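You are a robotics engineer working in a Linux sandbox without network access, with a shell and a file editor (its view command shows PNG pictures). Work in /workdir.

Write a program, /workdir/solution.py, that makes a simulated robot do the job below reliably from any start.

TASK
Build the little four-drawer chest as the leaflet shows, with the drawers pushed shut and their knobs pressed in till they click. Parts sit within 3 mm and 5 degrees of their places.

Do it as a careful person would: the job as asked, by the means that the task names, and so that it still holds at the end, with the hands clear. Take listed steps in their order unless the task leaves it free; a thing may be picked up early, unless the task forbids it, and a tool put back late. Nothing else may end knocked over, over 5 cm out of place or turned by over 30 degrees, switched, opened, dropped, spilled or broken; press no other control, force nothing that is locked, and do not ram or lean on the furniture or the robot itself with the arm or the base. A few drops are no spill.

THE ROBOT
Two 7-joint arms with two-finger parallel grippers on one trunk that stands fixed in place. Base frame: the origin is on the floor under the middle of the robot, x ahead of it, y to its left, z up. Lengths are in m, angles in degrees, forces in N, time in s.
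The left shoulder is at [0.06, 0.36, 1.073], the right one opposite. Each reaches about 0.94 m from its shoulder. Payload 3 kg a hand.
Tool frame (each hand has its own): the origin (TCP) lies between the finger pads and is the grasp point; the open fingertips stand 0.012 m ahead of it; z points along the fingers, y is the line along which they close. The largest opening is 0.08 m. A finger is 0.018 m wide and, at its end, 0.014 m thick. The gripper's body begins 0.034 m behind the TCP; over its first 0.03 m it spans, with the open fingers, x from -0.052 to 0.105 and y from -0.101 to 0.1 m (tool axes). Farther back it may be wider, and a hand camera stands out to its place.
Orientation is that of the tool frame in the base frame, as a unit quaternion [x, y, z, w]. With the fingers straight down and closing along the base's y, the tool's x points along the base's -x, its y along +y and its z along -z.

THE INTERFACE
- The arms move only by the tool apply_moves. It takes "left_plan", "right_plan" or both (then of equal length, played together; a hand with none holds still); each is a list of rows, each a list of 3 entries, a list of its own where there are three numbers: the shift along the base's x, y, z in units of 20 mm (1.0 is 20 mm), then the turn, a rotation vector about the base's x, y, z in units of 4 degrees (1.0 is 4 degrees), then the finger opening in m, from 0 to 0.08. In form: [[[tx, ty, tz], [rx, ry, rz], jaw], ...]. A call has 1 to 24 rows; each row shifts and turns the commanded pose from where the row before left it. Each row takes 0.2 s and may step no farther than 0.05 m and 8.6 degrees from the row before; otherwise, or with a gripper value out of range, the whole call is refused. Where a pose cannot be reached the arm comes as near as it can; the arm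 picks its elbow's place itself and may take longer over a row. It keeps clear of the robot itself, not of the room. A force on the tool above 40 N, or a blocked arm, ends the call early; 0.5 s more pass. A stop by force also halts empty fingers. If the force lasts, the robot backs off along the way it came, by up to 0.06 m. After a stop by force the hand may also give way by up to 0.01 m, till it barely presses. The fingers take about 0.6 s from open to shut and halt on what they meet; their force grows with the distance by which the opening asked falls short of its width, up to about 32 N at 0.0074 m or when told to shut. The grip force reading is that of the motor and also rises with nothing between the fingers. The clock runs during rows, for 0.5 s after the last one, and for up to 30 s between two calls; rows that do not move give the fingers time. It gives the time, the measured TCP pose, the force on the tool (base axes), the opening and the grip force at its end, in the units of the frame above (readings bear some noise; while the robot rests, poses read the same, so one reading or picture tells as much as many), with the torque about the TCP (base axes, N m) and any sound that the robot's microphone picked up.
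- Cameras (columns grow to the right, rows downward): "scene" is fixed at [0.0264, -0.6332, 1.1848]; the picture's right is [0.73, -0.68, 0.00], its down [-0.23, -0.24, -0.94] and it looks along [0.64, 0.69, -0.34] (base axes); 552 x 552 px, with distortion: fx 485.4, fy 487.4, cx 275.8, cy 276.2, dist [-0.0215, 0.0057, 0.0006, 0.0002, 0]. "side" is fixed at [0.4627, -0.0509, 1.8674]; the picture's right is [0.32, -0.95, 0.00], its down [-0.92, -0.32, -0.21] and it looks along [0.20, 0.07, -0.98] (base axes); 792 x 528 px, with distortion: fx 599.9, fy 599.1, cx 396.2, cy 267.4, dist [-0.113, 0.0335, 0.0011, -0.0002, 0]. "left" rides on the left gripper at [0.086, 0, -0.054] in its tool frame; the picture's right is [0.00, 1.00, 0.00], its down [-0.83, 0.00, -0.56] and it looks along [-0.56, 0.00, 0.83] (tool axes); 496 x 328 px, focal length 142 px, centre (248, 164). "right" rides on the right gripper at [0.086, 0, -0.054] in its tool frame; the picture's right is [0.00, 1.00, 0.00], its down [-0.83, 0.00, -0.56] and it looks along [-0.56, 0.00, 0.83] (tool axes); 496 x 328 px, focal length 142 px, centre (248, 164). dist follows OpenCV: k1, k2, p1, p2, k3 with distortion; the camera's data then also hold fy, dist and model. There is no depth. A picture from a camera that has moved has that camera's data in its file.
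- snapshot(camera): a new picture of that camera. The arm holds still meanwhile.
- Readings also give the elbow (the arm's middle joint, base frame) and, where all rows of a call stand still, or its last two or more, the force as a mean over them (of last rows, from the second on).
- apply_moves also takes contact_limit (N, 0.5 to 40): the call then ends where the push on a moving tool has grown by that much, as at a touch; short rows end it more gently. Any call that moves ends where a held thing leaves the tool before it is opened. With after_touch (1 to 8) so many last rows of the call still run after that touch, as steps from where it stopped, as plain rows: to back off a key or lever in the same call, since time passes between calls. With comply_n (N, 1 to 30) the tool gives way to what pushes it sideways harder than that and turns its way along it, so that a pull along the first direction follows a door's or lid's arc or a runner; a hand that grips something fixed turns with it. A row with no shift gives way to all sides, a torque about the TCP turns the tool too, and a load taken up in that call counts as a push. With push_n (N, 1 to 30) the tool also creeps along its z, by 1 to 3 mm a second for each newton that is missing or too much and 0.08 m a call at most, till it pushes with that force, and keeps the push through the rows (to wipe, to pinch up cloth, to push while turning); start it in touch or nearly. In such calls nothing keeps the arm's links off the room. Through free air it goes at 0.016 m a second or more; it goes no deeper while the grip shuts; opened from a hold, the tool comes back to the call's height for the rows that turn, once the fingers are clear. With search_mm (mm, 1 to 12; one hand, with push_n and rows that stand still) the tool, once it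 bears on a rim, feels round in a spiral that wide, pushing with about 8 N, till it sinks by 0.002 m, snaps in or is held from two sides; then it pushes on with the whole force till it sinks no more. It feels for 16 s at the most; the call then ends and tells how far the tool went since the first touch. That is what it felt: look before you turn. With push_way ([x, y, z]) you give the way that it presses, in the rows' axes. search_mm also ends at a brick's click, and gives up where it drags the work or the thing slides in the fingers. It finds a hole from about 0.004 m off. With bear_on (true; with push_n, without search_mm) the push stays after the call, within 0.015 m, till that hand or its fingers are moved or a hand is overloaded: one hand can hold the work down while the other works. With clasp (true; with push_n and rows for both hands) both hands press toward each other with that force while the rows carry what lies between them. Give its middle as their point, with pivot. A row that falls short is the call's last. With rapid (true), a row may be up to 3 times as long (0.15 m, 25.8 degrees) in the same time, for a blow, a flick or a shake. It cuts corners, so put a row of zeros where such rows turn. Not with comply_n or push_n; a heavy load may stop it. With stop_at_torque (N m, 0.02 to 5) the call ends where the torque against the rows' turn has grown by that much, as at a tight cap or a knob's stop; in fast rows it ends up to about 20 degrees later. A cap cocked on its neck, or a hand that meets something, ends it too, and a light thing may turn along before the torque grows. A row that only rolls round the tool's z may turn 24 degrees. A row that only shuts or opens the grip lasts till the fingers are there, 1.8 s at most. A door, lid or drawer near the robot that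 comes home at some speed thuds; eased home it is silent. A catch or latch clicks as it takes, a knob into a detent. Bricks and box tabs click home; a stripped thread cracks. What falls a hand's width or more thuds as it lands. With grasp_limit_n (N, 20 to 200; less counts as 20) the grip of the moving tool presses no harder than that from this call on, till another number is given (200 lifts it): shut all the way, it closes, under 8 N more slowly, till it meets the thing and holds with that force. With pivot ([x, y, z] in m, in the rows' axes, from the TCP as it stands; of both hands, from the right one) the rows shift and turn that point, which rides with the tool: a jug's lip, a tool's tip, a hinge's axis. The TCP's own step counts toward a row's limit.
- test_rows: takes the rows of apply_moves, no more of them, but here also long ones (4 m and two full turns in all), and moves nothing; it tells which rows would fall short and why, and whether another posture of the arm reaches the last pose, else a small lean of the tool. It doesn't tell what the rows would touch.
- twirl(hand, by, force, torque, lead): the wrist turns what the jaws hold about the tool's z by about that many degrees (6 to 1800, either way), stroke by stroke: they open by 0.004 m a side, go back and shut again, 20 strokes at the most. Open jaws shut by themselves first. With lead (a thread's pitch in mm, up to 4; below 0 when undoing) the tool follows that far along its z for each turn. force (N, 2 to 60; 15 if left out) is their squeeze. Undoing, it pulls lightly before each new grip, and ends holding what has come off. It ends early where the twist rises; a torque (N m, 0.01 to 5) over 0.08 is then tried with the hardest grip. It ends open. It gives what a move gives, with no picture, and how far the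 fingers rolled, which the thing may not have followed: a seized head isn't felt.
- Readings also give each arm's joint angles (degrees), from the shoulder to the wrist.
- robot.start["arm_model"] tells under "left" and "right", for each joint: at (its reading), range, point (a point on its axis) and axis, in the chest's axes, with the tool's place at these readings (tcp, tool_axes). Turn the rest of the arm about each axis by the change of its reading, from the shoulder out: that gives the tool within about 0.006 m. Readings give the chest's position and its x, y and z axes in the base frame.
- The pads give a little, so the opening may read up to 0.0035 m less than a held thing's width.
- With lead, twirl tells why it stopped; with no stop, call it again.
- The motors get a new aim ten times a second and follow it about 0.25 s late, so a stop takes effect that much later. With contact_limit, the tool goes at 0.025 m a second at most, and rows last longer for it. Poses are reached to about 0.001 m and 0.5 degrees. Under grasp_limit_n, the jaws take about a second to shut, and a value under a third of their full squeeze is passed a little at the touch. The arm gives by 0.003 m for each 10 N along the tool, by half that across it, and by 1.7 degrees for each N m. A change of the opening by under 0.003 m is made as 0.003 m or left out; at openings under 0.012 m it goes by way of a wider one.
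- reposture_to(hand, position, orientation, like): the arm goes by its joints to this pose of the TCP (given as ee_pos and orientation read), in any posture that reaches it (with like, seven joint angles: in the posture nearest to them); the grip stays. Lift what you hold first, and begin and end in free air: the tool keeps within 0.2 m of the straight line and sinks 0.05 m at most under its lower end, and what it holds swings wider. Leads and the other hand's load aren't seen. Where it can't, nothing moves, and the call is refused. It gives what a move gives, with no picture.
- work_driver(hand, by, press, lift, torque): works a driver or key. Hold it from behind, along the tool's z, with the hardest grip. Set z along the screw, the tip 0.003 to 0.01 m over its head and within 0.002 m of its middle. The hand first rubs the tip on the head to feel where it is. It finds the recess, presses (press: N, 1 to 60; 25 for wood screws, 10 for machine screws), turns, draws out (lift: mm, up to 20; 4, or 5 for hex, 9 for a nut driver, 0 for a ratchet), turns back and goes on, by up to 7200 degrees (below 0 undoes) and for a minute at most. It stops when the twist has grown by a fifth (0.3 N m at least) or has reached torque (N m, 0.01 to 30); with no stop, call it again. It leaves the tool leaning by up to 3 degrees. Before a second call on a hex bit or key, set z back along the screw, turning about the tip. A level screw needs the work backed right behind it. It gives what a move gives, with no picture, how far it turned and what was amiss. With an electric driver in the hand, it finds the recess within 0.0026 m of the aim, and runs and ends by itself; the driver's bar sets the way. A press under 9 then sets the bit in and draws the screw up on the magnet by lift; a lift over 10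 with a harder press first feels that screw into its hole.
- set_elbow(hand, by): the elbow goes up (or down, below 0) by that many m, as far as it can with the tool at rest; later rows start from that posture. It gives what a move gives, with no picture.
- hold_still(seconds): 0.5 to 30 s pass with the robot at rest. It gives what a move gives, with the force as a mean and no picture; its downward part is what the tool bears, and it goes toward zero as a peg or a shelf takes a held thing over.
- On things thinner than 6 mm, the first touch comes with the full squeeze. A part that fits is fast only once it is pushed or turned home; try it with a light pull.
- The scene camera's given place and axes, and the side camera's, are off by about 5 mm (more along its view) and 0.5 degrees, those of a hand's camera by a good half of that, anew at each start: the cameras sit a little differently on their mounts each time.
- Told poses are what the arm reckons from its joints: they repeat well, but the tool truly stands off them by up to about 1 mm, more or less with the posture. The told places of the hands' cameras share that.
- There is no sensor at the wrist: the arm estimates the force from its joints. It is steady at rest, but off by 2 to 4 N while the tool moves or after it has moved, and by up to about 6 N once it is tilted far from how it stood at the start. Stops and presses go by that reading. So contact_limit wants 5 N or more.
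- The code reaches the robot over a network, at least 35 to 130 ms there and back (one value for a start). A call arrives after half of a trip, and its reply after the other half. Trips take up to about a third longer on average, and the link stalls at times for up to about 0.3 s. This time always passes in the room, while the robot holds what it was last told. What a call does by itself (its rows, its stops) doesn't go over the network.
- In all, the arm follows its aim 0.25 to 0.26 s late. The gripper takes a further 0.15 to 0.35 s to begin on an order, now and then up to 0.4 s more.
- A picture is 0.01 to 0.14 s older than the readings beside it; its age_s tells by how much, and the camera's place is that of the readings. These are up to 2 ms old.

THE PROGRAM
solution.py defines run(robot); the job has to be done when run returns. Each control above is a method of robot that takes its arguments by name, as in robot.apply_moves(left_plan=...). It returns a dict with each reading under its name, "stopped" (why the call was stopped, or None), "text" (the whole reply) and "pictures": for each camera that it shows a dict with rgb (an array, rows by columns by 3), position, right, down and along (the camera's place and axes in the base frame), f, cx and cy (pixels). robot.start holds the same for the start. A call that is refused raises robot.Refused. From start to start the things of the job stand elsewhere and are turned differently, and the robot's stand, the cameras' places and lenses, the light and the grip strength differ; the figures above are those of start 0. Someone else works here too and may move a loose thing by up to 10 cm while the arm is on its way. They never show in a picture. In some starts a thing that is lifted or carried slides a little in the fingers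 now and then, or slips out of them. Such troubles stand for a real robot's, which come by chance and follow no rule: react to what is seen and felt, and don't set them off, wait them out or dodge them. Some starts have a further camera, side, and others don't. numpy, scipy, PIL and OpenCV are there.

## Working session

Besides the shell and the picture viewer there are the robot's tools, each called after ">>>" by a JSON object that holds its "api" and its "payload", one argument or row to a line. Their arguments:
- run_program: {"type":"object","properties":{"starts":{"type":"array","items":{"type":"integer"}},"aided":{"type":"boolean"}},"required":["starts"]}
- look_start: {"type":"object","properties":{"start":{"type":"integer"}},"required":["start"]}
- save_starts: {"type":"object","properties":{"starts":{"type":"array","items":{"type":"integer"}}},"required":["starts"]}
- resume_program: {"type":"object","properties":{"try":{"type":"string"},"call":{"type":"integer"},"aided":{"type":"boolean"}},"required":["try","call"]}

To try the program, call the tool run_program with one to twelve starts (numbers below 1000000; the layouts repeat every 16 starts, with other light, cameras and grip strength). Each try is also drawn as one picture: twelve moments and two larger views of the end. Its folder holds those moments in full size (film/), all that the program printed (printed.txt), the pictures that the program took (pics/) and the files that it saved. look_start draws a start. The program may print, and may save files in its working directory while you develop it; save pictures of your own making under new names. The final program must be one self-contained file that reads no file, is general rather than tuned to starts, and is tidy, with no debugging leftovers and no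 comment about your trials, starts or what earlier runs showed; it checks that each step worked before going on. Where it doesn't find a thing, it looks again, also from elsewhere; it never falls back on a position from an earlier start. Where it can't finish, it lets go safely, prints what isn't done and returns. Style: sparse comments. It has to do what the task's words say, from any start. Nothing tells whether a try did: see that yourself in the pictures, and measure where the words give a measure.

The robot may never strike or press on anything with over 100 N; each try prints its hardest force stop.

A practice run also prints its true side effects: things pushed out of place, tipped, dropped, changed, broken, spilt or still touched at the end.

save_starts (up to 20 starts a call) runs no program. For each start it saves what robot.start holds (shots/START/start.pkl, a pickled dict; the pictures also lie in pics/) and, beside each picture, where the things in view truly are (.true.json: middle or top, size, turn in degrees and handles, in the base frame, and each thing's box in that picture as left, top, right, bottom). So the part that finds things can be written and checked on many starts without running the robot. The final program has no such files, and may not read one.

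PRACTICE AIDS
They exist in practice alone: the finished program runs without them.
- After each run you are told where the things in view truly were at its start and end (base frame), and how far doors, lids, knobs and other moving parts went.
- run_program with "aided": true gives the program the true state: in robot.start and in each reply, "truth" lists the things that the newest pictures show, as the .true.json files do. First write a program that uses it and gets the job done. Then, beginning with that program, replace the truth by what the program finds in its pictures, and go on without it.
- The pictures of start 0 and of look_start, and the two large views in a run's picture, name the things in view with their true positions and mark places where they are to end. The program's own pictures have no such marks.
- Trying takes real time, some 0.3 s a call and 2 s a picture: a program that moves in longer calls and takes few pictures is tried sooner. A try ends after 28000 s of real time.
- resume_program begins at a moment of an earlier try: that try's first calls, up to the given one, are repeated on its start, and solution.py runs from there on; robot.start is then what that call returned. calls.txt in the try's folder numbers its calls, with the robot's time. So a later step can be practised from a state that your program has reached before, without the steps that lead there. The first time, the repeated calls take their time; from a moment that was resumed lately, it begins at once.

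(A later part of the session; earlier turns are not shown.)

```bash
cd /workdir; cat src/k_job.py
```

```text
# ---------------------------------------------------------------- the job

DRAWER_WAY = [mm(0, -128, 6), mm(0, -106, 0.75), mm(0, -40, 0.75)]
KNOB_WAY = [KNOB_SEAT @ mm(0, -45, 0), KNOB_SEAT]
HOLD_SPOTS = [(x, 42, 132) for x in (0, -30, 30)] + [(x, y, 132) for y in (42, 28, 14) for x in (-71, 71)]
DRAWER_PUSH = tool_at((0, -0.0615, 0.026), 90, FRONT_TILT, True)


def either_way(seat):
    return [seat, seat @ turn("z", 180)]


# Leaning fingertips set into a slot of the plinth, by which it can be slid and turned.
WEDGES = [Grip(on_tips(mm(x, y, 22) @ turn("z", heading) @ tool_at((-0.0045, 0, -0.004), 0, 22, flip)), jaw, 0)
          for x, y, jaw in [(0, -3.5, 0.055)] + [(x, y, jaw) for y, jaw in ((3, 0.06), (-18, 0.03), (24, 0.03))
                                                 for x in (-PITCH, PITCH)]
          for flip in (False, True) for heading in (0, 180)]
# A finger's corner hooked into an end of the middle slot: it reaches farther, but only draws the plinth along.
HOOKS = [Grip(on_tips(mm(0, y, 19) @ turn("z", heading) @ mm(5, -3.75 * side, 0) @ turn("x", 18 * side)
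                      @ tool_at((0, 0, 0), 0, tilt, flip), 0.07), 0.07, 0)
         for y, heading in ((-50.25, 90), (43.25, -90)) for tilt, flip in ((28, False), (36, True)) for side in (1, -1)]


class Job(Handler):
    def __init__(self, robot):
        super().__init__(robot)
        self.station = None

    # ---- where the chest is built

    def front_poses(self, chest):
        """Where the tool has to be for the drawers and knobs of a chest with this pose."""
        return [chest @ seat @ X @ grip.pose for seat in DRAWER_SEATS
                for way, grip in ((DRAWER_WAY, DRAWER_GRIPS[0]), (KNOB_WAY, KNOB_GRIPS[0])) for X in way]

    def holds(self, arm, chest):
        """Options for bearing on the top with shut fingers, out of the way of the hand that works at the front."""
        things = [hand_at(T, 0.06) for T in self.front_poses(chest)[8:]]
        carcass = Thing("chest", self.world.carcass, chest)
        for tilt, spot, heading, roll in itertools.product(range(0, 76, 15), HOLD_SPOTS, range(0, 360, 30), (0, 180, 90, 270)):
            T = on_tips(chest @ mm(*spot) @ tool_at((0, 0, 0), heading, tilt) @ turn("z", roll))
            poses = [raised(T, 0.05), T]
            if in_range(arm, poses) and clear(poses[::-1], 0, things, 0.012) and clear([raised(T, 0.004)], 0, [carcass]):
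                yield arm, poses, None

    def worth(self, chest):
        """In how many ways, up to five, the chest could be held there; 0 if it could not be built there."""
        world, back = self.world, self.world.panels[3]
        arm, front = self.nearest_arms(world.board.pose)[0], self.front_poses(chest)
        fixed = [world.bench, world.rack, world.board]
        if any(touch(PLINTH, raised(chest, 0.008), t.shape, t.pose, 0.006) for t in fixed):
            return 0
        if not (clear(front, 0.06, fixed + world.knobs + world.drawers, 0.002) and self.postures(arm, front)):
            return 0
        backs = ([back.pose @ grip.pose, raised(chest @ S @ grip.pose, 0.12), chest @ S @ grip.pose]
                 for grip in BACK_GRIPS for S in either_way(back.seat))
        if not any(self.postures(hand, poses) for poses in backs for hand in self.arms):
            return 0
        holds = (1 for _, poses, _ in self.holds(arm.other, chest) if self.postures(arm.other, poses))
        return sum(itertools.islice(holds, 5))

    def choose_station(self):
        best = 0
        for yaw, x, aside in itertools.product((0, 20, -20, 50, -50), (0.135, 0.115, 0.1, 0.085), (0.025, 0.012, 0)):
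            y, to_rack = self.world.gap_middle(x)
            station = self.world.bench.pose @ flat(x, y + to_rack * aside, 0, yaw) @ FACING
            if best < 5 and (worth := self.worth(station)) > best:
                best, self.station = worth, station
        if not best:
            raise Trouble("no place to build the chest at")

    # ---- step 1: the plinth

    def plinth_path(self):
        world, start = self.world, self.world.chest.pose
        things = world.obstacles(world.chest, world.bench, world.leaflet, *world.dowels)
        spots = [move(world.bench.pose, (x, world.gap_middle(x)[0] + dy, 0))
                 for x in (0.16, 0.135, 0.19, 0.11, 0.22) for dy in (0, 0.008, -0.008)]
        ways = [[]] + [[frame(p, start[:3, :3]), frame(p, self.station[:3, :3])] for p in spots]
        for margin, way in itertools.product((0.012, 0.005, 0.001), ways):
            path = sampled([start, *way, self.station], 0.01, 5)
            free = [T for T in path if min(apart(T, end)[0] + apart(T, end)[1] * 0.002 for end in (start, self.station)) > 2 * margin]
            if not any(touch(PLINTH, T, t.shape, t.pose, margin) for T in free for t in things):
                return path
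        raise Trouble("no room to slide the plinth")

    def clear_dowels(self, path):
        """Stands dowels aside that are in the plinth's way or would be shut in; returns one that stays in its way."""
        world = self.world
        for dowel in world.dowels:
            others, walls = world.obstacles(world.chest, *world.panels), Thing("chest", world.walls, self.station)
            takes = ([backed(T, 0.06), T, raised(T, 0.11)] for T in (dowel.pose @ grip.pose for grip in DOWEL_GRIPS))
            in_way = any(touch(PLINTH, T, DOWEL, dowel.pose, 0.01) for T in path)
            if in_way or not any(clear(poses, 0.024, others) and clear(sampled(poses, 0.02, 9), 0.024, [walls], 0.005)
                                 and any(self.postures(arm, poses) for arm in self.arms) for poses in takes):
                if not self.relocate(dowel, DOWEL_GRIPS, world.free_places(dowel, [dowel.pose], path[::2])) and in_way:
                    return dowel

    def path_away(self, dowel):
        """A short slide of the plinth that gives the fingers room at a dowel."""
        start, things = self.world.chest.pose, self.world.obstacles(self.world.chest, self.world.bench)
        ends = [shifted(start, move(turn("z", heading), (0.03, 0, 0))) for heading in range(0, 360, 30)]
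        for end in sorted(ends, key=lambda T: -PLINTH.distance(move(inv(T), dowel.pose[:3, 3]))):
            path = sampled([start, end], 0.005, 5)
            if not any(touch(PLINTH, T, t.shape, t.pose, MM) for T in path[1:] for t in things):
                return path
        raise Trouble("a dowel is in the plinth's way")

    def strokes(self, path):
        """Options for sliding the plinth along the path, or along as much of it as may be."""
        legs = [(WEDGES, path[:max(2, int(share * len(path)))]) for share in (1, 0.7, 0.45, 0.25)]
        for length in (0.075, 0.035):
            leg = [frame(T[:3, 3], path[0][:3, :3]) for T in path if apart(path[0], T)[0] < length]
            way = unit(move(inv(path[0]), leg[-1][:3, 3]))
            legs.append(([hook for hook in HOOKS if np.sign(hook.pose[1, 3]) * way[1] > 0.6], leg))
        for wedge, leg in ((wedge, leg) for wedges, leg in legs for wedge in wedges):
            poses = [T @ wedge.pose for T in leg]
            before, after = [raised(poses[0], 0.06), raised(poses[0], 0.03)], [poses[-1], raised(poses[-1], 0.04)]
            for arm in self.nearest_arms(poses[0], poses[-1]):
                things = self.obstacles(arm, self.world.chest)
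                if in_range(arm, poses) and clear(before + poses[::2] + after, wedge.jaw, things, 0.004):
                    yield arm, before[1:] + poses[:-1:max(4, len(poses) // 10)] + after, (wedge, leg)

    def bring_plinth(self):
        chest = self.world.chest
        for _ in range(10):
            off, angle = apart(chest.pose, self.station)
            if off < 0.006 and angle < 3:
                self.station = chest.pose
                self.clear_dowels([chest.pose])
                return
            path = self.plinth_path()
            if dowel := self.clear_dowels(path):
                path = self.path_away(dowel)
            option = self.choose(self.strokes(path))
            if not option:
                raise Trouble("no way to slide the plinth")
            arm, _, (wedge, leg) = option
            arm.jaw = wedge.jaw
            self.travel(arm, raised(chest.pose @ wedge.pose, 0.06))
            for height in (0.02, 0.008):
                view = arm.look()
                self.sight(view, chest)
                if self.world.slot_contrast([view]) < -0.05:
                    chest.pose = chest.pose @ turn("z", 180)
                if np.any(np.greater(apart(chest.pose, path[0]), (0.008, 6))):
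                    raise Trouble("the plinth is not as it was")
                arm.go(raised(chest.pose @ wedge.pose, height), pace=0.02)
            arm.feel(-UP * 0.012)
            if arm.pose[2, 3] > (chest.pose @ wedge.pose)[2, 3] + 0.006:
                raise Trouble("the fingertips missed the plinth's slot", chest)
            arm.press(-UP, 8, 3)
            poses = [T @ wedge.pose for T in sampled([chest.pose] + leg[1:], 0.005, 3)]
            arm.play([between(A, B) * [1, 1, 0, 0, 0, 1] for A, B in zip(poses, poses[1:])], push_n=8, push_way=[0, 0, -1])
            chest.pose = flat(*(arm.pose @ inv(wedge.pose))[:2, 3], self.world.level, yaw_of(arm.pose @ inv(wedge.pose)))
            arm.shift(UP * 0.05)
            self.sight(arm.look(), chest)
        raise Trouble("the plinth does not get to its place")

    # ---- steps 2 to 6: the carcass

    def fit_from_above(self, parts, choices, depth, corner=None):
        """Fits one of the parts by the first of the choices (grip, seat) that the arms can manage."""
        loose, lean = [part for part in parts if not part.fitted], np.eye(4) if corner is None else leaning(corner, 5, 1.5)
        ways = [(grip, [raised(S, depth + 0.018), raised(S @ lean, 0.004), S]) for grip, S in choices]
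        taken = self.fetch(option for grip, way in ways for option in self.carries(loose, [grip], self.world.chest, way))
        if not taken and not upright(loose[0].pose):
            taken = self.hand_over(loose[0], ways)
        if not taken:
            raise Trouble(f"no way to fit the {parts[0].name}", min(loose, key=lambda part: part.match))
        arm, way = taken
        self.lower(arm, way[-1], depth, corner)

    def fit_panel(self, panel):
        if panel.shape is BACK:
            self.fit_from_above([panel], itertools.product(BACK_GRIPS, either_way(panel.seat)), 0.096)
        else:
            seat = self.world.chest.pose @ panel.seat
            side = np.sign(move(inv(seat), self.nearest_arms(panel.pose, seat)[0].chain.shoulder)[0])
            corner = np.array([side * 6 * MM, panel.shape.low[1], 0])
            self.fit_from_above([panel], itertools.product(PANEL_GRIPS + END_GRIPS, [panel.seat]), 0.008, corner)

    def fit_dowel(self, seat):
        """The camera had best look along the panel: then a dowel that misses its hole cannot pass beside it."""
        choices = [(grip, S) for heading in (90, 60, 120, 30, 150, 0) for grip in DOWEL_GRIPS
                   for S in either_way(seat @ turn("z", heading - yaw_of(grip.pose)))]
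        self.fit_from_above(self.world.dowels, choices, 0.014)

    def fit_top(self):
        top = self.world.top
        self.fit_from_above([top], itertools.product(TOP_GRIPS, either_way(top.seat)), 0.016)

    # ---- steps 7 and 8: drawers and knobs

    def steady_chest(self):
        if self.steadying:
            return self.renew_hold()
        chest = self.world.chest
        option = self.choose(self.holds(self.nearest_arms(self.world.board.pose)[1], chest.pose))
        if not option:
            raise Trouble("no way to hold the chest")
        arm, (above, T), _ = option
        arm.jaw = 0
        self.travel(arm, above)
        if self.sight(arm.look(), chest, enough=0.35) > 0.008:
            raise Trouble("the chest has been moved")
        arm.go(raised(T, 0.008), pace=0.02)
        arm.feel(-UP * 0.014)
        arm.press(-UP, 26, bear_on=True)
        self.steadying = arm

    def renew_hold(self):
        """An overload of either arm ends the push."""
        if self.steadying.force[2] < 12:
            self.steadying.press(-UP, 26, bear_on=True)

    def fetch_from_board(self, parts, grips, ref, way):
        """Picks up a drawer or knob for the front. One that is out of the wrist's reach is first set down nearer."""
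        loose, homes = [part for part in parts if not part.fitted], [part.holder.pose @ part.home for part in parts]

        def handy(part, place):
            here, part.pose = part.pose, place
            good = (apart(here, place)[0] > 0.005 and self.world.vacant(part, raised(place, 2 * MM), 0)
                    and any(self.postures(arm, poses) for arm, poses, _ in self.carries([part], grips, ref, way)))
            part.pose = here
            return good

        for _ in range(3):
            self.steady_chest()
            taken = self.fetch(self.carries(loose, grips, ref, way))
            if taken:
                return taken[0]
            self.leave_chest()
            if not any(self.relocate(part, SHIFTING_GRIPS[part.shape], (T for T in homes if handy(part, T)))
                       for part in loose):
                break
        raise Trouble(f"no way to take a {parts[0].name}", min(loose, key=lambda part: part.match))

    def fit_drawer(self, seat):
        world, chest = self.world, self.world.chest
        arm = self.fetch_from_board(world.drawers, DRAWER_GRIPS, chest, [seat @ X for X in DRAWER_WAY])
        drawer = arm.held
        self.travel(arm, self.tool_for(arm, chest.pose @ seat @ DRAWER_WAY[0]))
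        for _ in range(4):
            self.renew_hold()
            self.align(arm, chest, seat @ DRAWER_WAY[1], seat @ DRAWER_WAY[0])
            inward, goal = chest.pose[:3, 1], chest.pose @ seat @ mm(0, 0, 0.75)
            if self.enter(arm, goal, inward, 0.093, 0.007):
                arm.feel(inward * (self.short(arm, goal, inward) - 0.04), 10)
            if self.short(arm, goal, inward) < 0.046:
                self.release(arm, -inward * 0.035)
                return world.attach(drawer, seat)
            arm.shift(inward * (self.short(arm, goal, inward) - 0.112), 0.006)
        raise Trouble("the drawer does not go into its opening")

    def shut(self, seat):
        """Pushes a drawer home with the shut fingertips."""
        self.steady_chest()
        arm, chest = self.steadying.other, self.world.chest
        inward, home = chest.pose[:3, 1], chest.pose @ seat @ DRAWER_PUSH
        arm.grip(0)
        if not self.choose([(arm, [shifted(home, -inward * 0.055), shifted(home, -inward * 0.003)], None)]):
            raise Trouble("no way to shut the drawer")
        self.travel(arm, shifted(home, -inward * 0.055))
        for limit in (7, 14, 22):
            arm.feel(inward * (between(arm.pose, home)[:3] @ inward + 0.004), limit)
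            stop = arm.pose
            if between(stop, home)[:3] @ inward < 1.5 * MM:
                break
        arm.shift(-inward * 0.05)
        self.sight(arm.look(), chest, 0.4)
        if between(stop, chest.pose @ seat @ DRAWER_PUSH)[:3] @ inward > 5 * MM:
            raise Trouble("the drawer is not shut")

    def fit_knob(self, drawer):
        chest = self.world.chest
        arm = self.fetch_from_board(self.world.knobs, KNOB_GRIPS, drawer, KNOB_WAY)
        knob, clicks = arm.held, arm.clicks
        self.travel(arm, self.tool_for(arm, drawer.pose @ KNOB_WAY[0]))
        for _ in range(3):
            self.renew_hold()
            self.align(arm, drawer, KNOB_SEAT @ mm(0, -38, 0))
            inward, goal = chest.pose[:3, 1], drawer.pose @ KNOB_SEAT
            for force in (12, 17, 23) if self.enter(arm, goal, inward, 0.0072, 0.0046) else ():
                if arm.clicks == clicks:
                    arm.press(inward, force, 6)
            if arm.clicks > clicks:
                self.release(arm, -inward * 0.045)
                return self.world.attach(knob, drawer.seat @ KNOB_SEAT)
            arm.shift(inward * (self.short(arm, goal, inward) - 0.05), 0.008)
        raise Trouble("the knob does not click in")

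    # ---- the whole

    def attempt(self, step, *arguments):
        """Does a step, and again after a trouble, unless its part has been fitted by then."""
        lost, troubles, fitted = [], [], self.world.fitted
        while True:
            try:
                self.recover(lost)
                if fitted == self.world.fitted:
                    step(*arguments)
                return
            except Trouble as trouble:
                print("trouble:", trouble)
                troubles.append(str(trouble))
                if len(troubles) > 9 or troubles.count(troubles[-1]) > 3:
                    raise
                if trouble.missing and trouble.missing not in lost:
                    lost.append(trouble.missing)

    def recover(self, lost):
        for arm in self.arms:
            self.let_go(arm)
        while lost:
            self.leave_chest()
            self.search(lost[-1])
            lost.pop()

    def build(self):
        world = self.world
        self.attempt(self.find_bench)
        self.attempt(self.survey)
        self.choose_station()
        self.attempt(self.bring_plinth)
        for panel in world.panels:
            self.attempt(self.fit_panel, panel)
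        for seat in DOWEL_SEATS:
            self.attempt(self.fit_dowel, seat)
        self.attempt(self.fit_top)
        for seat in DRAWER_SEATS:
            self.attempt(self.fit_drawer, seat)
            self.attempt(self.shut, seat)
        for drawer in sorted(world.drawers, key=lambda drawer: drawer.seat[2, 3]):
            self.attempt(self.fit_knob, drawer)

    def withdraw(self):
        """Lets go of everything and takes the hands clear."""
        for step, arm in itertools.product((self.let_go, self.retire), self.arms):
            try:
                self.leave_chest()
                step(arm)
            except Trouble as trouble:
                print("trouble:", trouble)


def run(robot):
    job = Job(robot)
    try:
        job.build()
    except Trouble as trouble:
        print("Not finished:", trouble, "- not fitted:", ", ".join(p.name for p in job.world.parts[1:] if not p.fitted))
    job.withdraw()
```

```bash
cd /workdir; cat src/g_world.py src/i_seer.py
```

```text
# ---------------------------------------------------------------- the bench and what is on it

FACING = turn("z", -90)
GOOD = 0.45
DOWEL_SEATS = [mm(x, 0, 104) for x in (-PITCH, PITCH)]
DRAWER_SEATS = [mm(x, -3.5, z) for z in (22, 73) for x in (-PITCH / 2, PITCH / 2)]
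KNOB_SEAT = mm(0, -52, 22)


class Part(Thing):
    """A part of the chest; seat is its pose on the plinth, home its pose on the rack or board that holds it."""

    def __init__(self, name, shape, seat=None, holder=None, home=None):
        super().__init__(name, shape)
        self.seat, self.holder, self.home = seat, holder, home
        self.fitted, self.origin, self.gripped, self.colours = False, None, None, None


class World:
    def __init__(self):
        self.bench, self.leaflet = Thing("bench", BENCH), Thing("leaflet", BENCH)
        self.rack, self.board = rack, board = Thing("rack", RACK), Thing("board", BOARD)
        self.chest = Part("plinth", PLINTH, np.eye(4))
        self.panels = [Part("left side panel", LEFT_SIDE, mm(-PITCH, 3, 14), rack, mm(-99, -82, 9)),
                       Part("right side panel", RIGHT_SIDE, mm(PITCH, 3, 14), rack, mm(31, -82, 9)),
                       Part("middle panel", MIDDLE, mm(0, -3.5, 14), rack, mm(-34, -85, 9)),
                       Part("back panel", BACK, mm(0, 47.3, 22), rack, mm(106, -70, 9) @ turn("z", 90))]
        self.dowels = [Part("dowel", DOWEL) for _ in DOWEL_SEATS]
        self.top = Part("top", TOP, mm(0, 0, 118))
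        self.drawers = [Part("drawer", DRAWER, None, board, mm(x, 47, 9)) for x in COLUMNS]
        self.knobs = [Part("knob", KNOB, None, board, mm(x - 0.6, -79, 18)) for x in COLUMNS]
        self.parts = [self.chest, *self.panels, *self.dowels, self.top, *self.drawers, *self.knobs]
        self.walls = joined([(PLINTH, np.eye(4))] + [(part.shape, part.seat) for part in self.panels])
        self.carcass = joined([(self.walls, np.eye(4)), (TOP, self.top.seat)])

    @property
    def level(self):
        return self.bench.pose[2, 3]

    @property
    def scene(self):
        """Everything with a known pose that can hide something."""
        return [t for t in [self.rack, self.board] + self.parts if t.pose is not None]

    @property
    def fitted(self):
        return [part for part in self.parts if part.fitted]

    def obstacles(self, *but):
        return [t for t in self.scene + [self.bench, self.leaflet] if t.pose is not None and not t.hand and t not in but]

    def ground(self, points):
        """The height of the flat surface under the points."""
        over = [(np.abs(move(inv(t.pose), points)) < t.shape.high)[..., :2].all(-1) for t in (self.rack, self.board)]
        return self.level + 9 * MM * np.any(over, 0)

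    def stood(self, pose, shape):
        """The pose raised or lowered till the shape rests on the surface under its middle."""
        return raised(pose, self.ground(move(pose, shape.middle)) - move(pose, shape.points)[:, 2].min())

    def vacant(self, part, pose, margin=-2.5 * MM):
        core = move(pose, 0.75 * part.shape.points + 0.25 * part.shape.middle)
        return not any(touch(part.shape, pose, t.shape, t.pose, margin)
                       or t in self.parts and t.shape.distance(move(inv(t.pose), core)).min() == 0
                       for t in self.obstacles(part, self.leaflet, *self.fitted * (part is self.chest)))

    def gap_middle(self, x):
        """The bench's y halfway between rack and board at its x, and the side that the rack is on."""
        back, sides = inv(self.bench.pose), []
        for plate in (self.rack, self.board):
            points = move(back @ plate.pose, plate.shape.points)
            points = points[np.abs(points[:, 0] - x) < 0.08]
            sides.append(points[np.abs(points[:, 1]).argmin(), 1])
        return np.mean(sides), np.sign(sides[0] - sides[1])

    def free_places(self, part, rests, plinths=()):
        """Places on level ground where the part, turned like one of the rests, stands well apart. The nearest first."""
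        points = np.vstack([move(t.pose, t.shape.points) for t in self.obstacles(part, self.bench, self.leaflet)])
        points = np.vstack([points[points[:, 2] > self.level + 0.012]] + [move(T, PLINTH.points) for T in plinths])
        tree, shape, places = cKDTree(points[:, :2]), part.shape, []
        spots = np.mgrid[0.035:0.2 + 0.1 * (not plinths):0.012, -0.4:0.4:0.012, 0:1].reshape(3, -1).T
        spots = move(self.bench.pose, spots[np.abs(spots[:, 1] - self.gap_middle(0.14)[0]) > 0.145 * bool(plinths)])
        spots = spots[tree.query(spots[:, :2])[0] > 0.034]
        for p, rest in itertools.product(spots[np.argsort(np.linalg.norm(spots - part.pose[:3, 3], axis=1))], rests):
            T = self.stood(frame(p, rest[:3, :3]) @ frame(-shape.middle), shape)
            plan = move(T, shape.points[::9])
            margin = np.vstack([plan + (a, b, 0) for a in (-0.008, 0.008) for b in (-0.008, 0.008)])
            if (all(np.any(np.greater(apart(T, other), (shape.radius / 2 + 0.017, 1))) for other in places)
                    and tree.query(plan[:, :2])[0].min() > 0.028 and np.ptp(self.ground(margin)) == 0
                    and move(inv(self.bench.pose), plan)[:, 0].min() > 0 and self.vacant(part, raised(T, 0.002), 0)
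                    and not any(touch(PLINTH, P, shape, T) for P in plinths)):
                places.append(T)
                yield T
                if len(places) == 8 * len(rests):
                    return

    def attach(self, part, seat):
        """Notes the part as fitted. Those of the carcass become one shape with the plinth."""
        part.seat, part.fitted, part.hand = seat, True, None
        if part.holder is not self.board:
            part.pose = None
            built = [(p.shape, p.seat) for p in self.fitted if p.holder is not self.board]
            self.chest.shape = joined([(PLINTH, np.eye(4))] + built)
        self.follow_chest()

    def follow_chest(self):
        for part in self.drawers + self.knobs:
            if part.fitted:
                part.pose = self.chest.pose @ part.seat

    def chart(self, views, scene=(), cell=2 * MM):
        return Chart(views, self.bench.pose, (-0.04, 0.42, -0.56, 0.56), cell, scene)

    def best_views(self, views, thing):
        points, others = move(thing.pose, thing.shape.points[::7]), [t for t in self.scene if t is not thing]
        return sorted(views, key=lambda v: -v.sees(points, others).sum() / apart(v.camera, thing.pose)[0] ** 2)[:4]

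    def choose(self, views, thing, poses, spread=ON_BENCH, enough=GOOD):
        """Gives the thing the best matching of the poses, or none."""
        outcomes = [(0.0, None)]
        for thing.pose in poses:
            fit(self.best_views(views, thing), {thing: spread}, self.scene)
            outcomes.append((thing.match * thing.count / (thing.count + 15), thing.pose))
        thing.match, thing.pose = max(outcomes, key=lambda o: o[0])
        if thing.match < enough:
            thing.pose = None
        return thing.pose is not None

    def find_fixtures(self, views):
        """Finds rack and board, each as one shape with the parts that it holds."""
        chart, found = self.chart(views), []
        for plate in (self.rack, self.board):
            stored = [(part.shape, part.home) for part in self.parts if part.holder is plate]
            loaded = Thing(plate.name, joined([(plate.shape, np.eye(4))] + stored, 3))
            places = chart.scan(loaded.shape, np.eye(4), np.arange(-115, -64, 1.5), np.arange(-16, 9, 4) * MM, 2)
            self.choose(views, loaded, [T for _, T in places], sigmas(20, 20, 5, 0, 0, 10), 0.3)
            found.append(loaded)
        if all(loaded.pose is not None for loaded in found):
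            self.rack.pose, self.board.pose = (loaded.pose for loaded in found)
            self.set_level((self.rack.pose[2, 3] + self.board.pose[2, 3]) / 2)
            return True

    def set_level(self, z):
        self.bench.pose = at_height(self.bench.pose, z)
        for thing in self.scene:
            thing.pose = self.stood(thing.pose, thing.shape) if thing in self.parts else at_height(thing.pose, z)

    def find_leaflet(self, views):
        """The leaflet as steps that lean back from its white foot."""
        chart = Chart(views, self.bench.pose, (0.28, 0.46, -0.56, 0.56), 4 * MM, self.scene)
        light = chart.blend(0, lambda picture: picture.min(2, keepdims=True), 0.1)[..., 0]
        white = ndimage.binary_opening(light > 0.75 * np.percentile(light, 96), iterations=2)
        cells = chart.corner + np.argwhere(white & (white.sum(1, keepdims=True) > 25)) * chart.cell
        if len(cells):
            front, y = cells[:, 0].min(), np.median(cells[:, 1])
            boxes = [(front + 0.3 * z, 0.6, y - 0.33, y + 0.33, z, z + 0.03) for z in np.arange(0, 0.3, 0.03)]
            self.leaflet.shape, self.leaflet.pose = Shape(np.array(boxes) / MM, step=12), self.bench.pose

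    def find_by_edges(self, views, part):
        places = self.chart(views).scan(part.shape, np.eye(4), np.arange(0, 360, 3), (0, 0.009), 12)
        poses = [T for _, T in sorted(places, key=lambda place: -place[0])
                 if abs(self.ground(T[:3, 3]) - T[2, 3]) < 2 * MM and self.vacant(part, T, -5 * MM)]
        poses = [T @ turn("z", a) for T in poses[:3] for a in (0, 180)]
        poses += [T for T in [part.origin] if T is not None and self.vacant(part, T)]
        poses = [T for T in poses if part.pose is None or T[:3, 0] @ part.pose[:3, 0] > 0]
        if self.choose(views, part, poses) and part.shape is PLINTH and self.slot_contrast(views) < 0:
            self.choose(views, part, [part.pose @ turn("z", 180)])
        return part.pose is not None

    def find_fallen(self, views, part, last):
        """A dropped part may lie in any way: it is sought by its colour, then fitted by its edges."""
        others, shape = self.obstacles(part, self.leaflet), part.shape
        chart = self.chart([tinted(view, part.colours, others, self.level + 0.024) for view in views], others, 4 * MM)
        free = (T for T in tumbles(chart, shape, last)
                if all(t.shape.holds(move(inv(t.pose) @ T, shape.core)).mean() < 0.2 for t in others))
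        poses, outcomes = list(itertools.islice(free, 6)), [(0.0, 0.0, None)]
        for size, kept in ((6, 3), (8, 2), (4, 1), (2, 1)):
            fits = []
            for part.pose in [X for T in poses for X in shape.alike(T) if apart(last, X)[1] < 135]:
                spread = hinged(sigmas(*[size] * 6), frame(-part.pose[:3, :3] @ shape.middle))
                match = locate(self.best_views(views, part), part, spread, self.scene, 2)
                fits.append((match * part.count ** 0.2 * (1 - apart(last, part.pose)[1] / 800), match, part.pose))
            outcomes += fits
            poses = [T for *_, T in sorted(fits, key=lambda o: -o[0])[:kept]]
        _, part.match, part.pose = max(outcomes, key=lambda o: o[0])
        return part.match > 0.55

    def slot_contrast(self, views):
        """The plinth's slots are darker than its face, so this is below 0 if it is taken the wrong way round."""
        spots = np.array([(x + dx, y + dy, 22) for x, y in ((0, -46.7), (-PITCH, 53.2), (PITCH, 53.2))
                          for dx in (-3, 0, 3) for dy in (-1, 0, 1)]) * MM
        slots, faces = (move(self.chest.pose, spots * (a, a, 1)) for a in (1, -1))
        total = count = 0
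        for view in views:
            dark, light = (np.log(view.sample(view.project(p)[None]).mean(2)[0].clip(0) + 5) for p in (slots, faces))
            weight = view.sees(slots + MM * UP, self.scene) * view.sees(faces + MM * UP, self.scene)
            weight = weight / apart(view.camera, self.chest.pose)[0] ** 4
            total, count = total + weight @ (light - dark), count + weight.sum()
        return total / (count + 1e-6)

    def find_dowel(self, views, dowel):
        """Dowels are too thin for a scan of edges: it takes pale spots with a bright top, and fits the edges there."""
        others = [part for part in self.obstacles(dowel) if part in self.parts]
        chart, outcomes = self.chart(views, others), [(0.075, None)]
        for lift in (0, 0.009):
            body = np.minimum(*(chart.blend(lift + z, paleness) for z in (0.018, 0.028)))
            score = cv2.GaussianBlur(np.sqrt(body * chart.blend(lift + 0.03, glint)), (0, 0), 1)
            score -= np.maximum(*(cv2.morphologyEx(score, cv2.MORPH_OPEN, np.ones(n)) for n in ((1, 13), (13, 1))))
            score -= 2 * ndimage.median_filter(score, 15)
            for cell in peaks(score, 7, 20):
                dowel.pose = frame(chart.points(cell, lift)[0])
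                room = min(part.shape.distance(move(inv(part.pose) @ dowel.pose, DOWEL.middle / 2)) for part in others)
                grounds = self.ground(move(dowel.pose, DOWEL.points[::6]))
                if score[tuple(cell)] > 0.09 and room > 5 * MM and np.abs(grounds - dowel.pose[2, 3]).min() < 2 * MM:
                    locate(self.best_views(views, dowel), dowel, sigmas(6, 6, 0, 0, 0, 0), self.scene)
                    worth = score[tuple(cell)] * dowel.match * dowel.count / (dowel.count + 15)
                    if self.vacant(dowel, raised(dowel.pose, 4 * MM), -1.5 * MM):
                        outcomes.append((worth, dowel.pose))
        dowel.match, dowel.pose = max(outcomes, key=lambda o: o[0])
        return dowel.pose is not None

    def find_knob(self, views, knob):
        """Knobs shine too much for a scan of edges: it matches their plan with what has the colour of brass."""
        chart = self.chart(views, [part for part in self.obstacles(knob) if part in self.parts])
        outcomes, yaws = [(0.1, None)], np.arange(0, 360, 7.5)
        grid = np.mgrid[-22:22.1:0.5, -22:22.1:0.5, 0:1].reshape(3, -1).T * MM
        for lift in (0, 0.009):
            brass, scores = chart.blend(lift + 0.009, brassiness)[..., 0], []
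            for yaw in yaws:
                spots = move(turn("z", -yaw), grid)[:, None]
                plan = ((spots > KNOB.solids[..., 0]) & (spots < KNOB.solids[..., 1])).all(2).any(1).reshape(89, 89)
                plan = cv2.GaussianBlur(plan.astype(np.float32), (0, 0), 2)[::4, ::4]
                rim = cv2.dilate(plan, np.ones((7, 7))) - plan
                scores.append(cv2.filter2D(brass, -1, plan / plan.sum() - rim / rim.sum()))
            best = np.max(scores, 0)
            for i, j in peaks(best, 9, 12):
                yaw = yaws[np.argmax([score[i, j] for score in scores])]
                pose = frame(chart.points((i, j), lift + 0.009)[0], self.bench.pose[:3, :3]) @ turn("z", yaw)
                if abs(self.ground(pose[:3, 3]) - self.level - lift) < 2 * MM and self.vacant(knob, pose):
                    outcomes.append((best[i, j], pose))
        knob.match, knob.pose = max(outcomes, key=lambda o: o[0])
        return knob.pose is not None

    def find(self, views, part):
        last = part.pose
        {DOWEL: self.find_dowel, KNOB: self.find_knob}.get(part.shape, self.find_by_edges)(views, part)
        standing = part.match, part.pose
        if part.origin is not None and part.colours is not None and part.match < 0.75:
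            if not self.find_fallen(views, part, last) or part.match < standing[0] + 0.08:
                part.match, part.pose = standing
        return part.pose is not None

    def take_stock(self, views, eyes):
        """Finds the parts, then refines them together with the cameras. Returns those not found."""
        stored = [part for part in self.parts if part.holder]
        for part in stored:
            part.pose = part.holder.pose @ part.home
        for part in (self.chest, self.top):
            self.find_by_edges(views, part)
        for lift in (2, 2, 0):
            free = {thing: sigmas(2, 2, lift, 0, 0, 1) for thing in self.scene}
            fit(views, free | {eye: sigmas(1, 1, 1, 0.3, 0.3, 0.3) for eye in eyes}, reaches=(2, 1.2))
            sunk = [p.pose[2, 3] - self.stood(p.pose, p.shape)[2, 3] for p in self.scene if p in self.parts]
            self.set_level((self.rack.pose[2, 3] + self.board.pose[2, 3]) / 2 + np.median(sunk))
        for part in self.panels + self.drawers + [self.top] * (self.top.pose is not None):
            part.colours = palette(views, part, self.obstacles(part))
        for dowel in self.dowels:
            self.find_dowel(views, dowel)
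        self.find_leaflet(views)
        return [part for part in self.parts if part.pose is None]


# ---------------------------------------------------------------- looking

# Places of the hand over the bench: x, y, z, heading, tilt.
SURVEY = [(0.14, 0.27, 0.21, 0, 0), (0.17, 0.20, 0.21, -70, 0), (0.17, 0.30, 0.21, 70, 0), (0.22, 0.25, 0.21, 0, 20),
          (0.13, 0.03, 0.21, 0, 0), (0.20, 0.00, 0.19, -50, 15), (0.20, -0.02, 0.19, 50, 15),
          (0.17, -0.20, 0.17, 0, 0), (0.20, -0.19, 0.17, 70, 0), (0.23, -0.30, 0.17, 0, 15), (0.20, -0.34, 0.17, -70, 0)]
STANDING = sigmas(1.5, 1.5, 0.5, 0, 0, 1.5)


class Seer(Mover):
    def views_from(self, places):
        views = []
        for x, y, z, heading, tilt in places:
            poses = [self.world.bench.pose @ tool_at((x, y, z + dz), heading, tilt) for dz in (0, 0.05, 0.1)]
            option = self.choose((arm, [T], None) for T in poses for arm in self.nearest_arms(T)
                                 if arm is not self.steadying and not arm.held
                                 and clear([T], OPEN, self.obstacles(arm), 0.015))
            if option:
                arm, (T,), _ = option
                self.try_travel(arm, T, OPEN)
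                views.append(arm.look())
        return views

    def find_bench(self):
        views = [View(self.robot.start["pictures"][arm.hand], arm.eye, arm.width, arm.other.pose) for arm in self.arms]
        for view in views:
            calibrate_on_fingers(view)
        level = min(arm.chain.shoulder[2] for arm in self.arms) - 0.29
        for bearing in (0, -45, 45):
            mat = find_mat(views, level)
            self.world.bench.pose = turn("z", bearing) @ frame((0.5, 0, level)) if mat is None else mat
            views += self.views_from([(0, -0.1, 0.25, 0, 0), (0.13, 0.1, 0.25, 0, 0)])
            mat = find_mat(views, level)
            if mat is not None:
                self.world.bench.pose = find_mat(views, bench_height(views, mat))
                return
        raise Trouble("the work mat was not found")

    def survey(self):
        world, views = self.world, []
        for offset in ((0, 0, 0, 0, 0), (-0.04, 0.05, 0.02, 0, 0), (0, -0.06, 0, -20, 0)):
            views += self.views_from(np.add(SURVEY, offset))
            if world.find_fixtures(views):
                break
        else:
            raise Trouble("rack and board were not found")
        for part in world.take_stock(views, [arm.eye for arm in self.arms]):
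            self.search(part)

    def views_round(self, part, headings):
        x, y, _ = move(inv(self.world.bench.pose) @ part.pose, part.shape.middle)
        return self.views_from([(np.clip(x, 0.05, 0.22), y, 0.16, heading, 10) for heading in headings])

    def search(self, part):
        """Looks for a part round the place where it was last known, then all over the bench."""
        last = part.pose
        views = [] if last is None else self.views_round(part, (-60, 0, 60))
        for places in ([], SURVEY, np.add(SURVEY, (-0.03, 0.06, -0.04, 20, 0)))[not views:]:
            views += self.views_from(places)
            found = self.world.find(views, part)
            if found and not upright(part.pose):
                views += self.views_round(part, (80, 25, -25, -80))
                part.pose = last
                found = self.world.find(views, part)
            if found:
                return self.world.follow_chest()
            part.pose = last
        raise Trouble(f"the {part.name} was not found")

    def sight(self, view, thing, enough=GOOD):
        """Refines the pose of a thing that stands on something; returns by how much it was off."""
        before, spin = thing.pose, 0 if thing.shape in (DOWEL, KNOB) else 0.03 / thing.shape.radius
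        spreads = [sigmas(size, size, 0, 0, 0, min(size * spin, 17)) for size in (7, 25)[:1 + (thing.shape is not DOWEL)]]
        if refine(view, thing, STANDING, spreads, self.world.scene) < enough:
            thing.pose = before
            raise Trouble(f"the {thing.name} is not where it was", thing)
        if thing.shape is DOWEL:
            thing.pose = frame(thing.pose[:3, 3], before[:3, :3])
        self.world.follow_chest()
        return np.linalg.norm(thing.pose[:3, 3] - before[:3, 3])

    def triangulate(self, arm, view, dowel):
        """One view hardly tells how far away a dowel stands, so the hand rolls aside for a second one."""
        here, level, things = arm.aim, dowel.pose[2, 3], self.obstacles(arm)
        for height, angle in itertools.product((0, 0.03), (80, -80, 45, -45)):
            way = [raised(here, height), raised(here, height) @ turn("z", angle)]
            camera = move(way[1], arm.eye.pose[:3, 3])
            hidden = any(t.shape.hides(move(inv(t.pose), camera), move(inv(t.pose) @ dowel.pose, [DOWEL.middle]))[0]
                         for t in things if t is not dowel)
            if not hidden and clear(sampled(way, 0.015, 9), arm.jaw, things, 0.005) and arm.can_follow(*way):
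                arm.go(*way)
                locate([view, arm.look()], dowel, sigmas(6, 6, 2, 0, 0, 0), self.world.scene)
                dowel.pose = at_height(dowel.pose, level)
                return arm.go(way[0], here)

    def sight_held(self, view, part):
        """Measures how the part lies between the fingers, where it may have slid or swung."""
        near = hinged(sigmas(1.2, 0.3, 1.2, 0.3, 0.8, 0.3), part.gripped)
        wide = [hinged(sigmas(x, 0, z, 0, swing, 0), part.gripped) for x, z, swing in ((2, 2, 7), (9, 9, 2))]
        if part.shape is DOWEL:  # dowel and knob are too small for the picture to tell how far away they are
            near, wide = sigmas(0.3, 0.7, 0.2, 0, 0, 0), []
        elif part.shape is KNOB:
            near, *wide = (sigmas(x, y, 0, 0, 0, 0, part.pose[:3, :3]) for x, y in ((0.3, 1), (0, 6)))
        part.pose = part.gripped
        if refine(view, part, near, wide, self.world.scene) < 0.4:
            part.pose = part.gripped
        elif apart(part.pose, part.gripped)[0] > 2.5 * MM:
            part.gripped = part.pose
```

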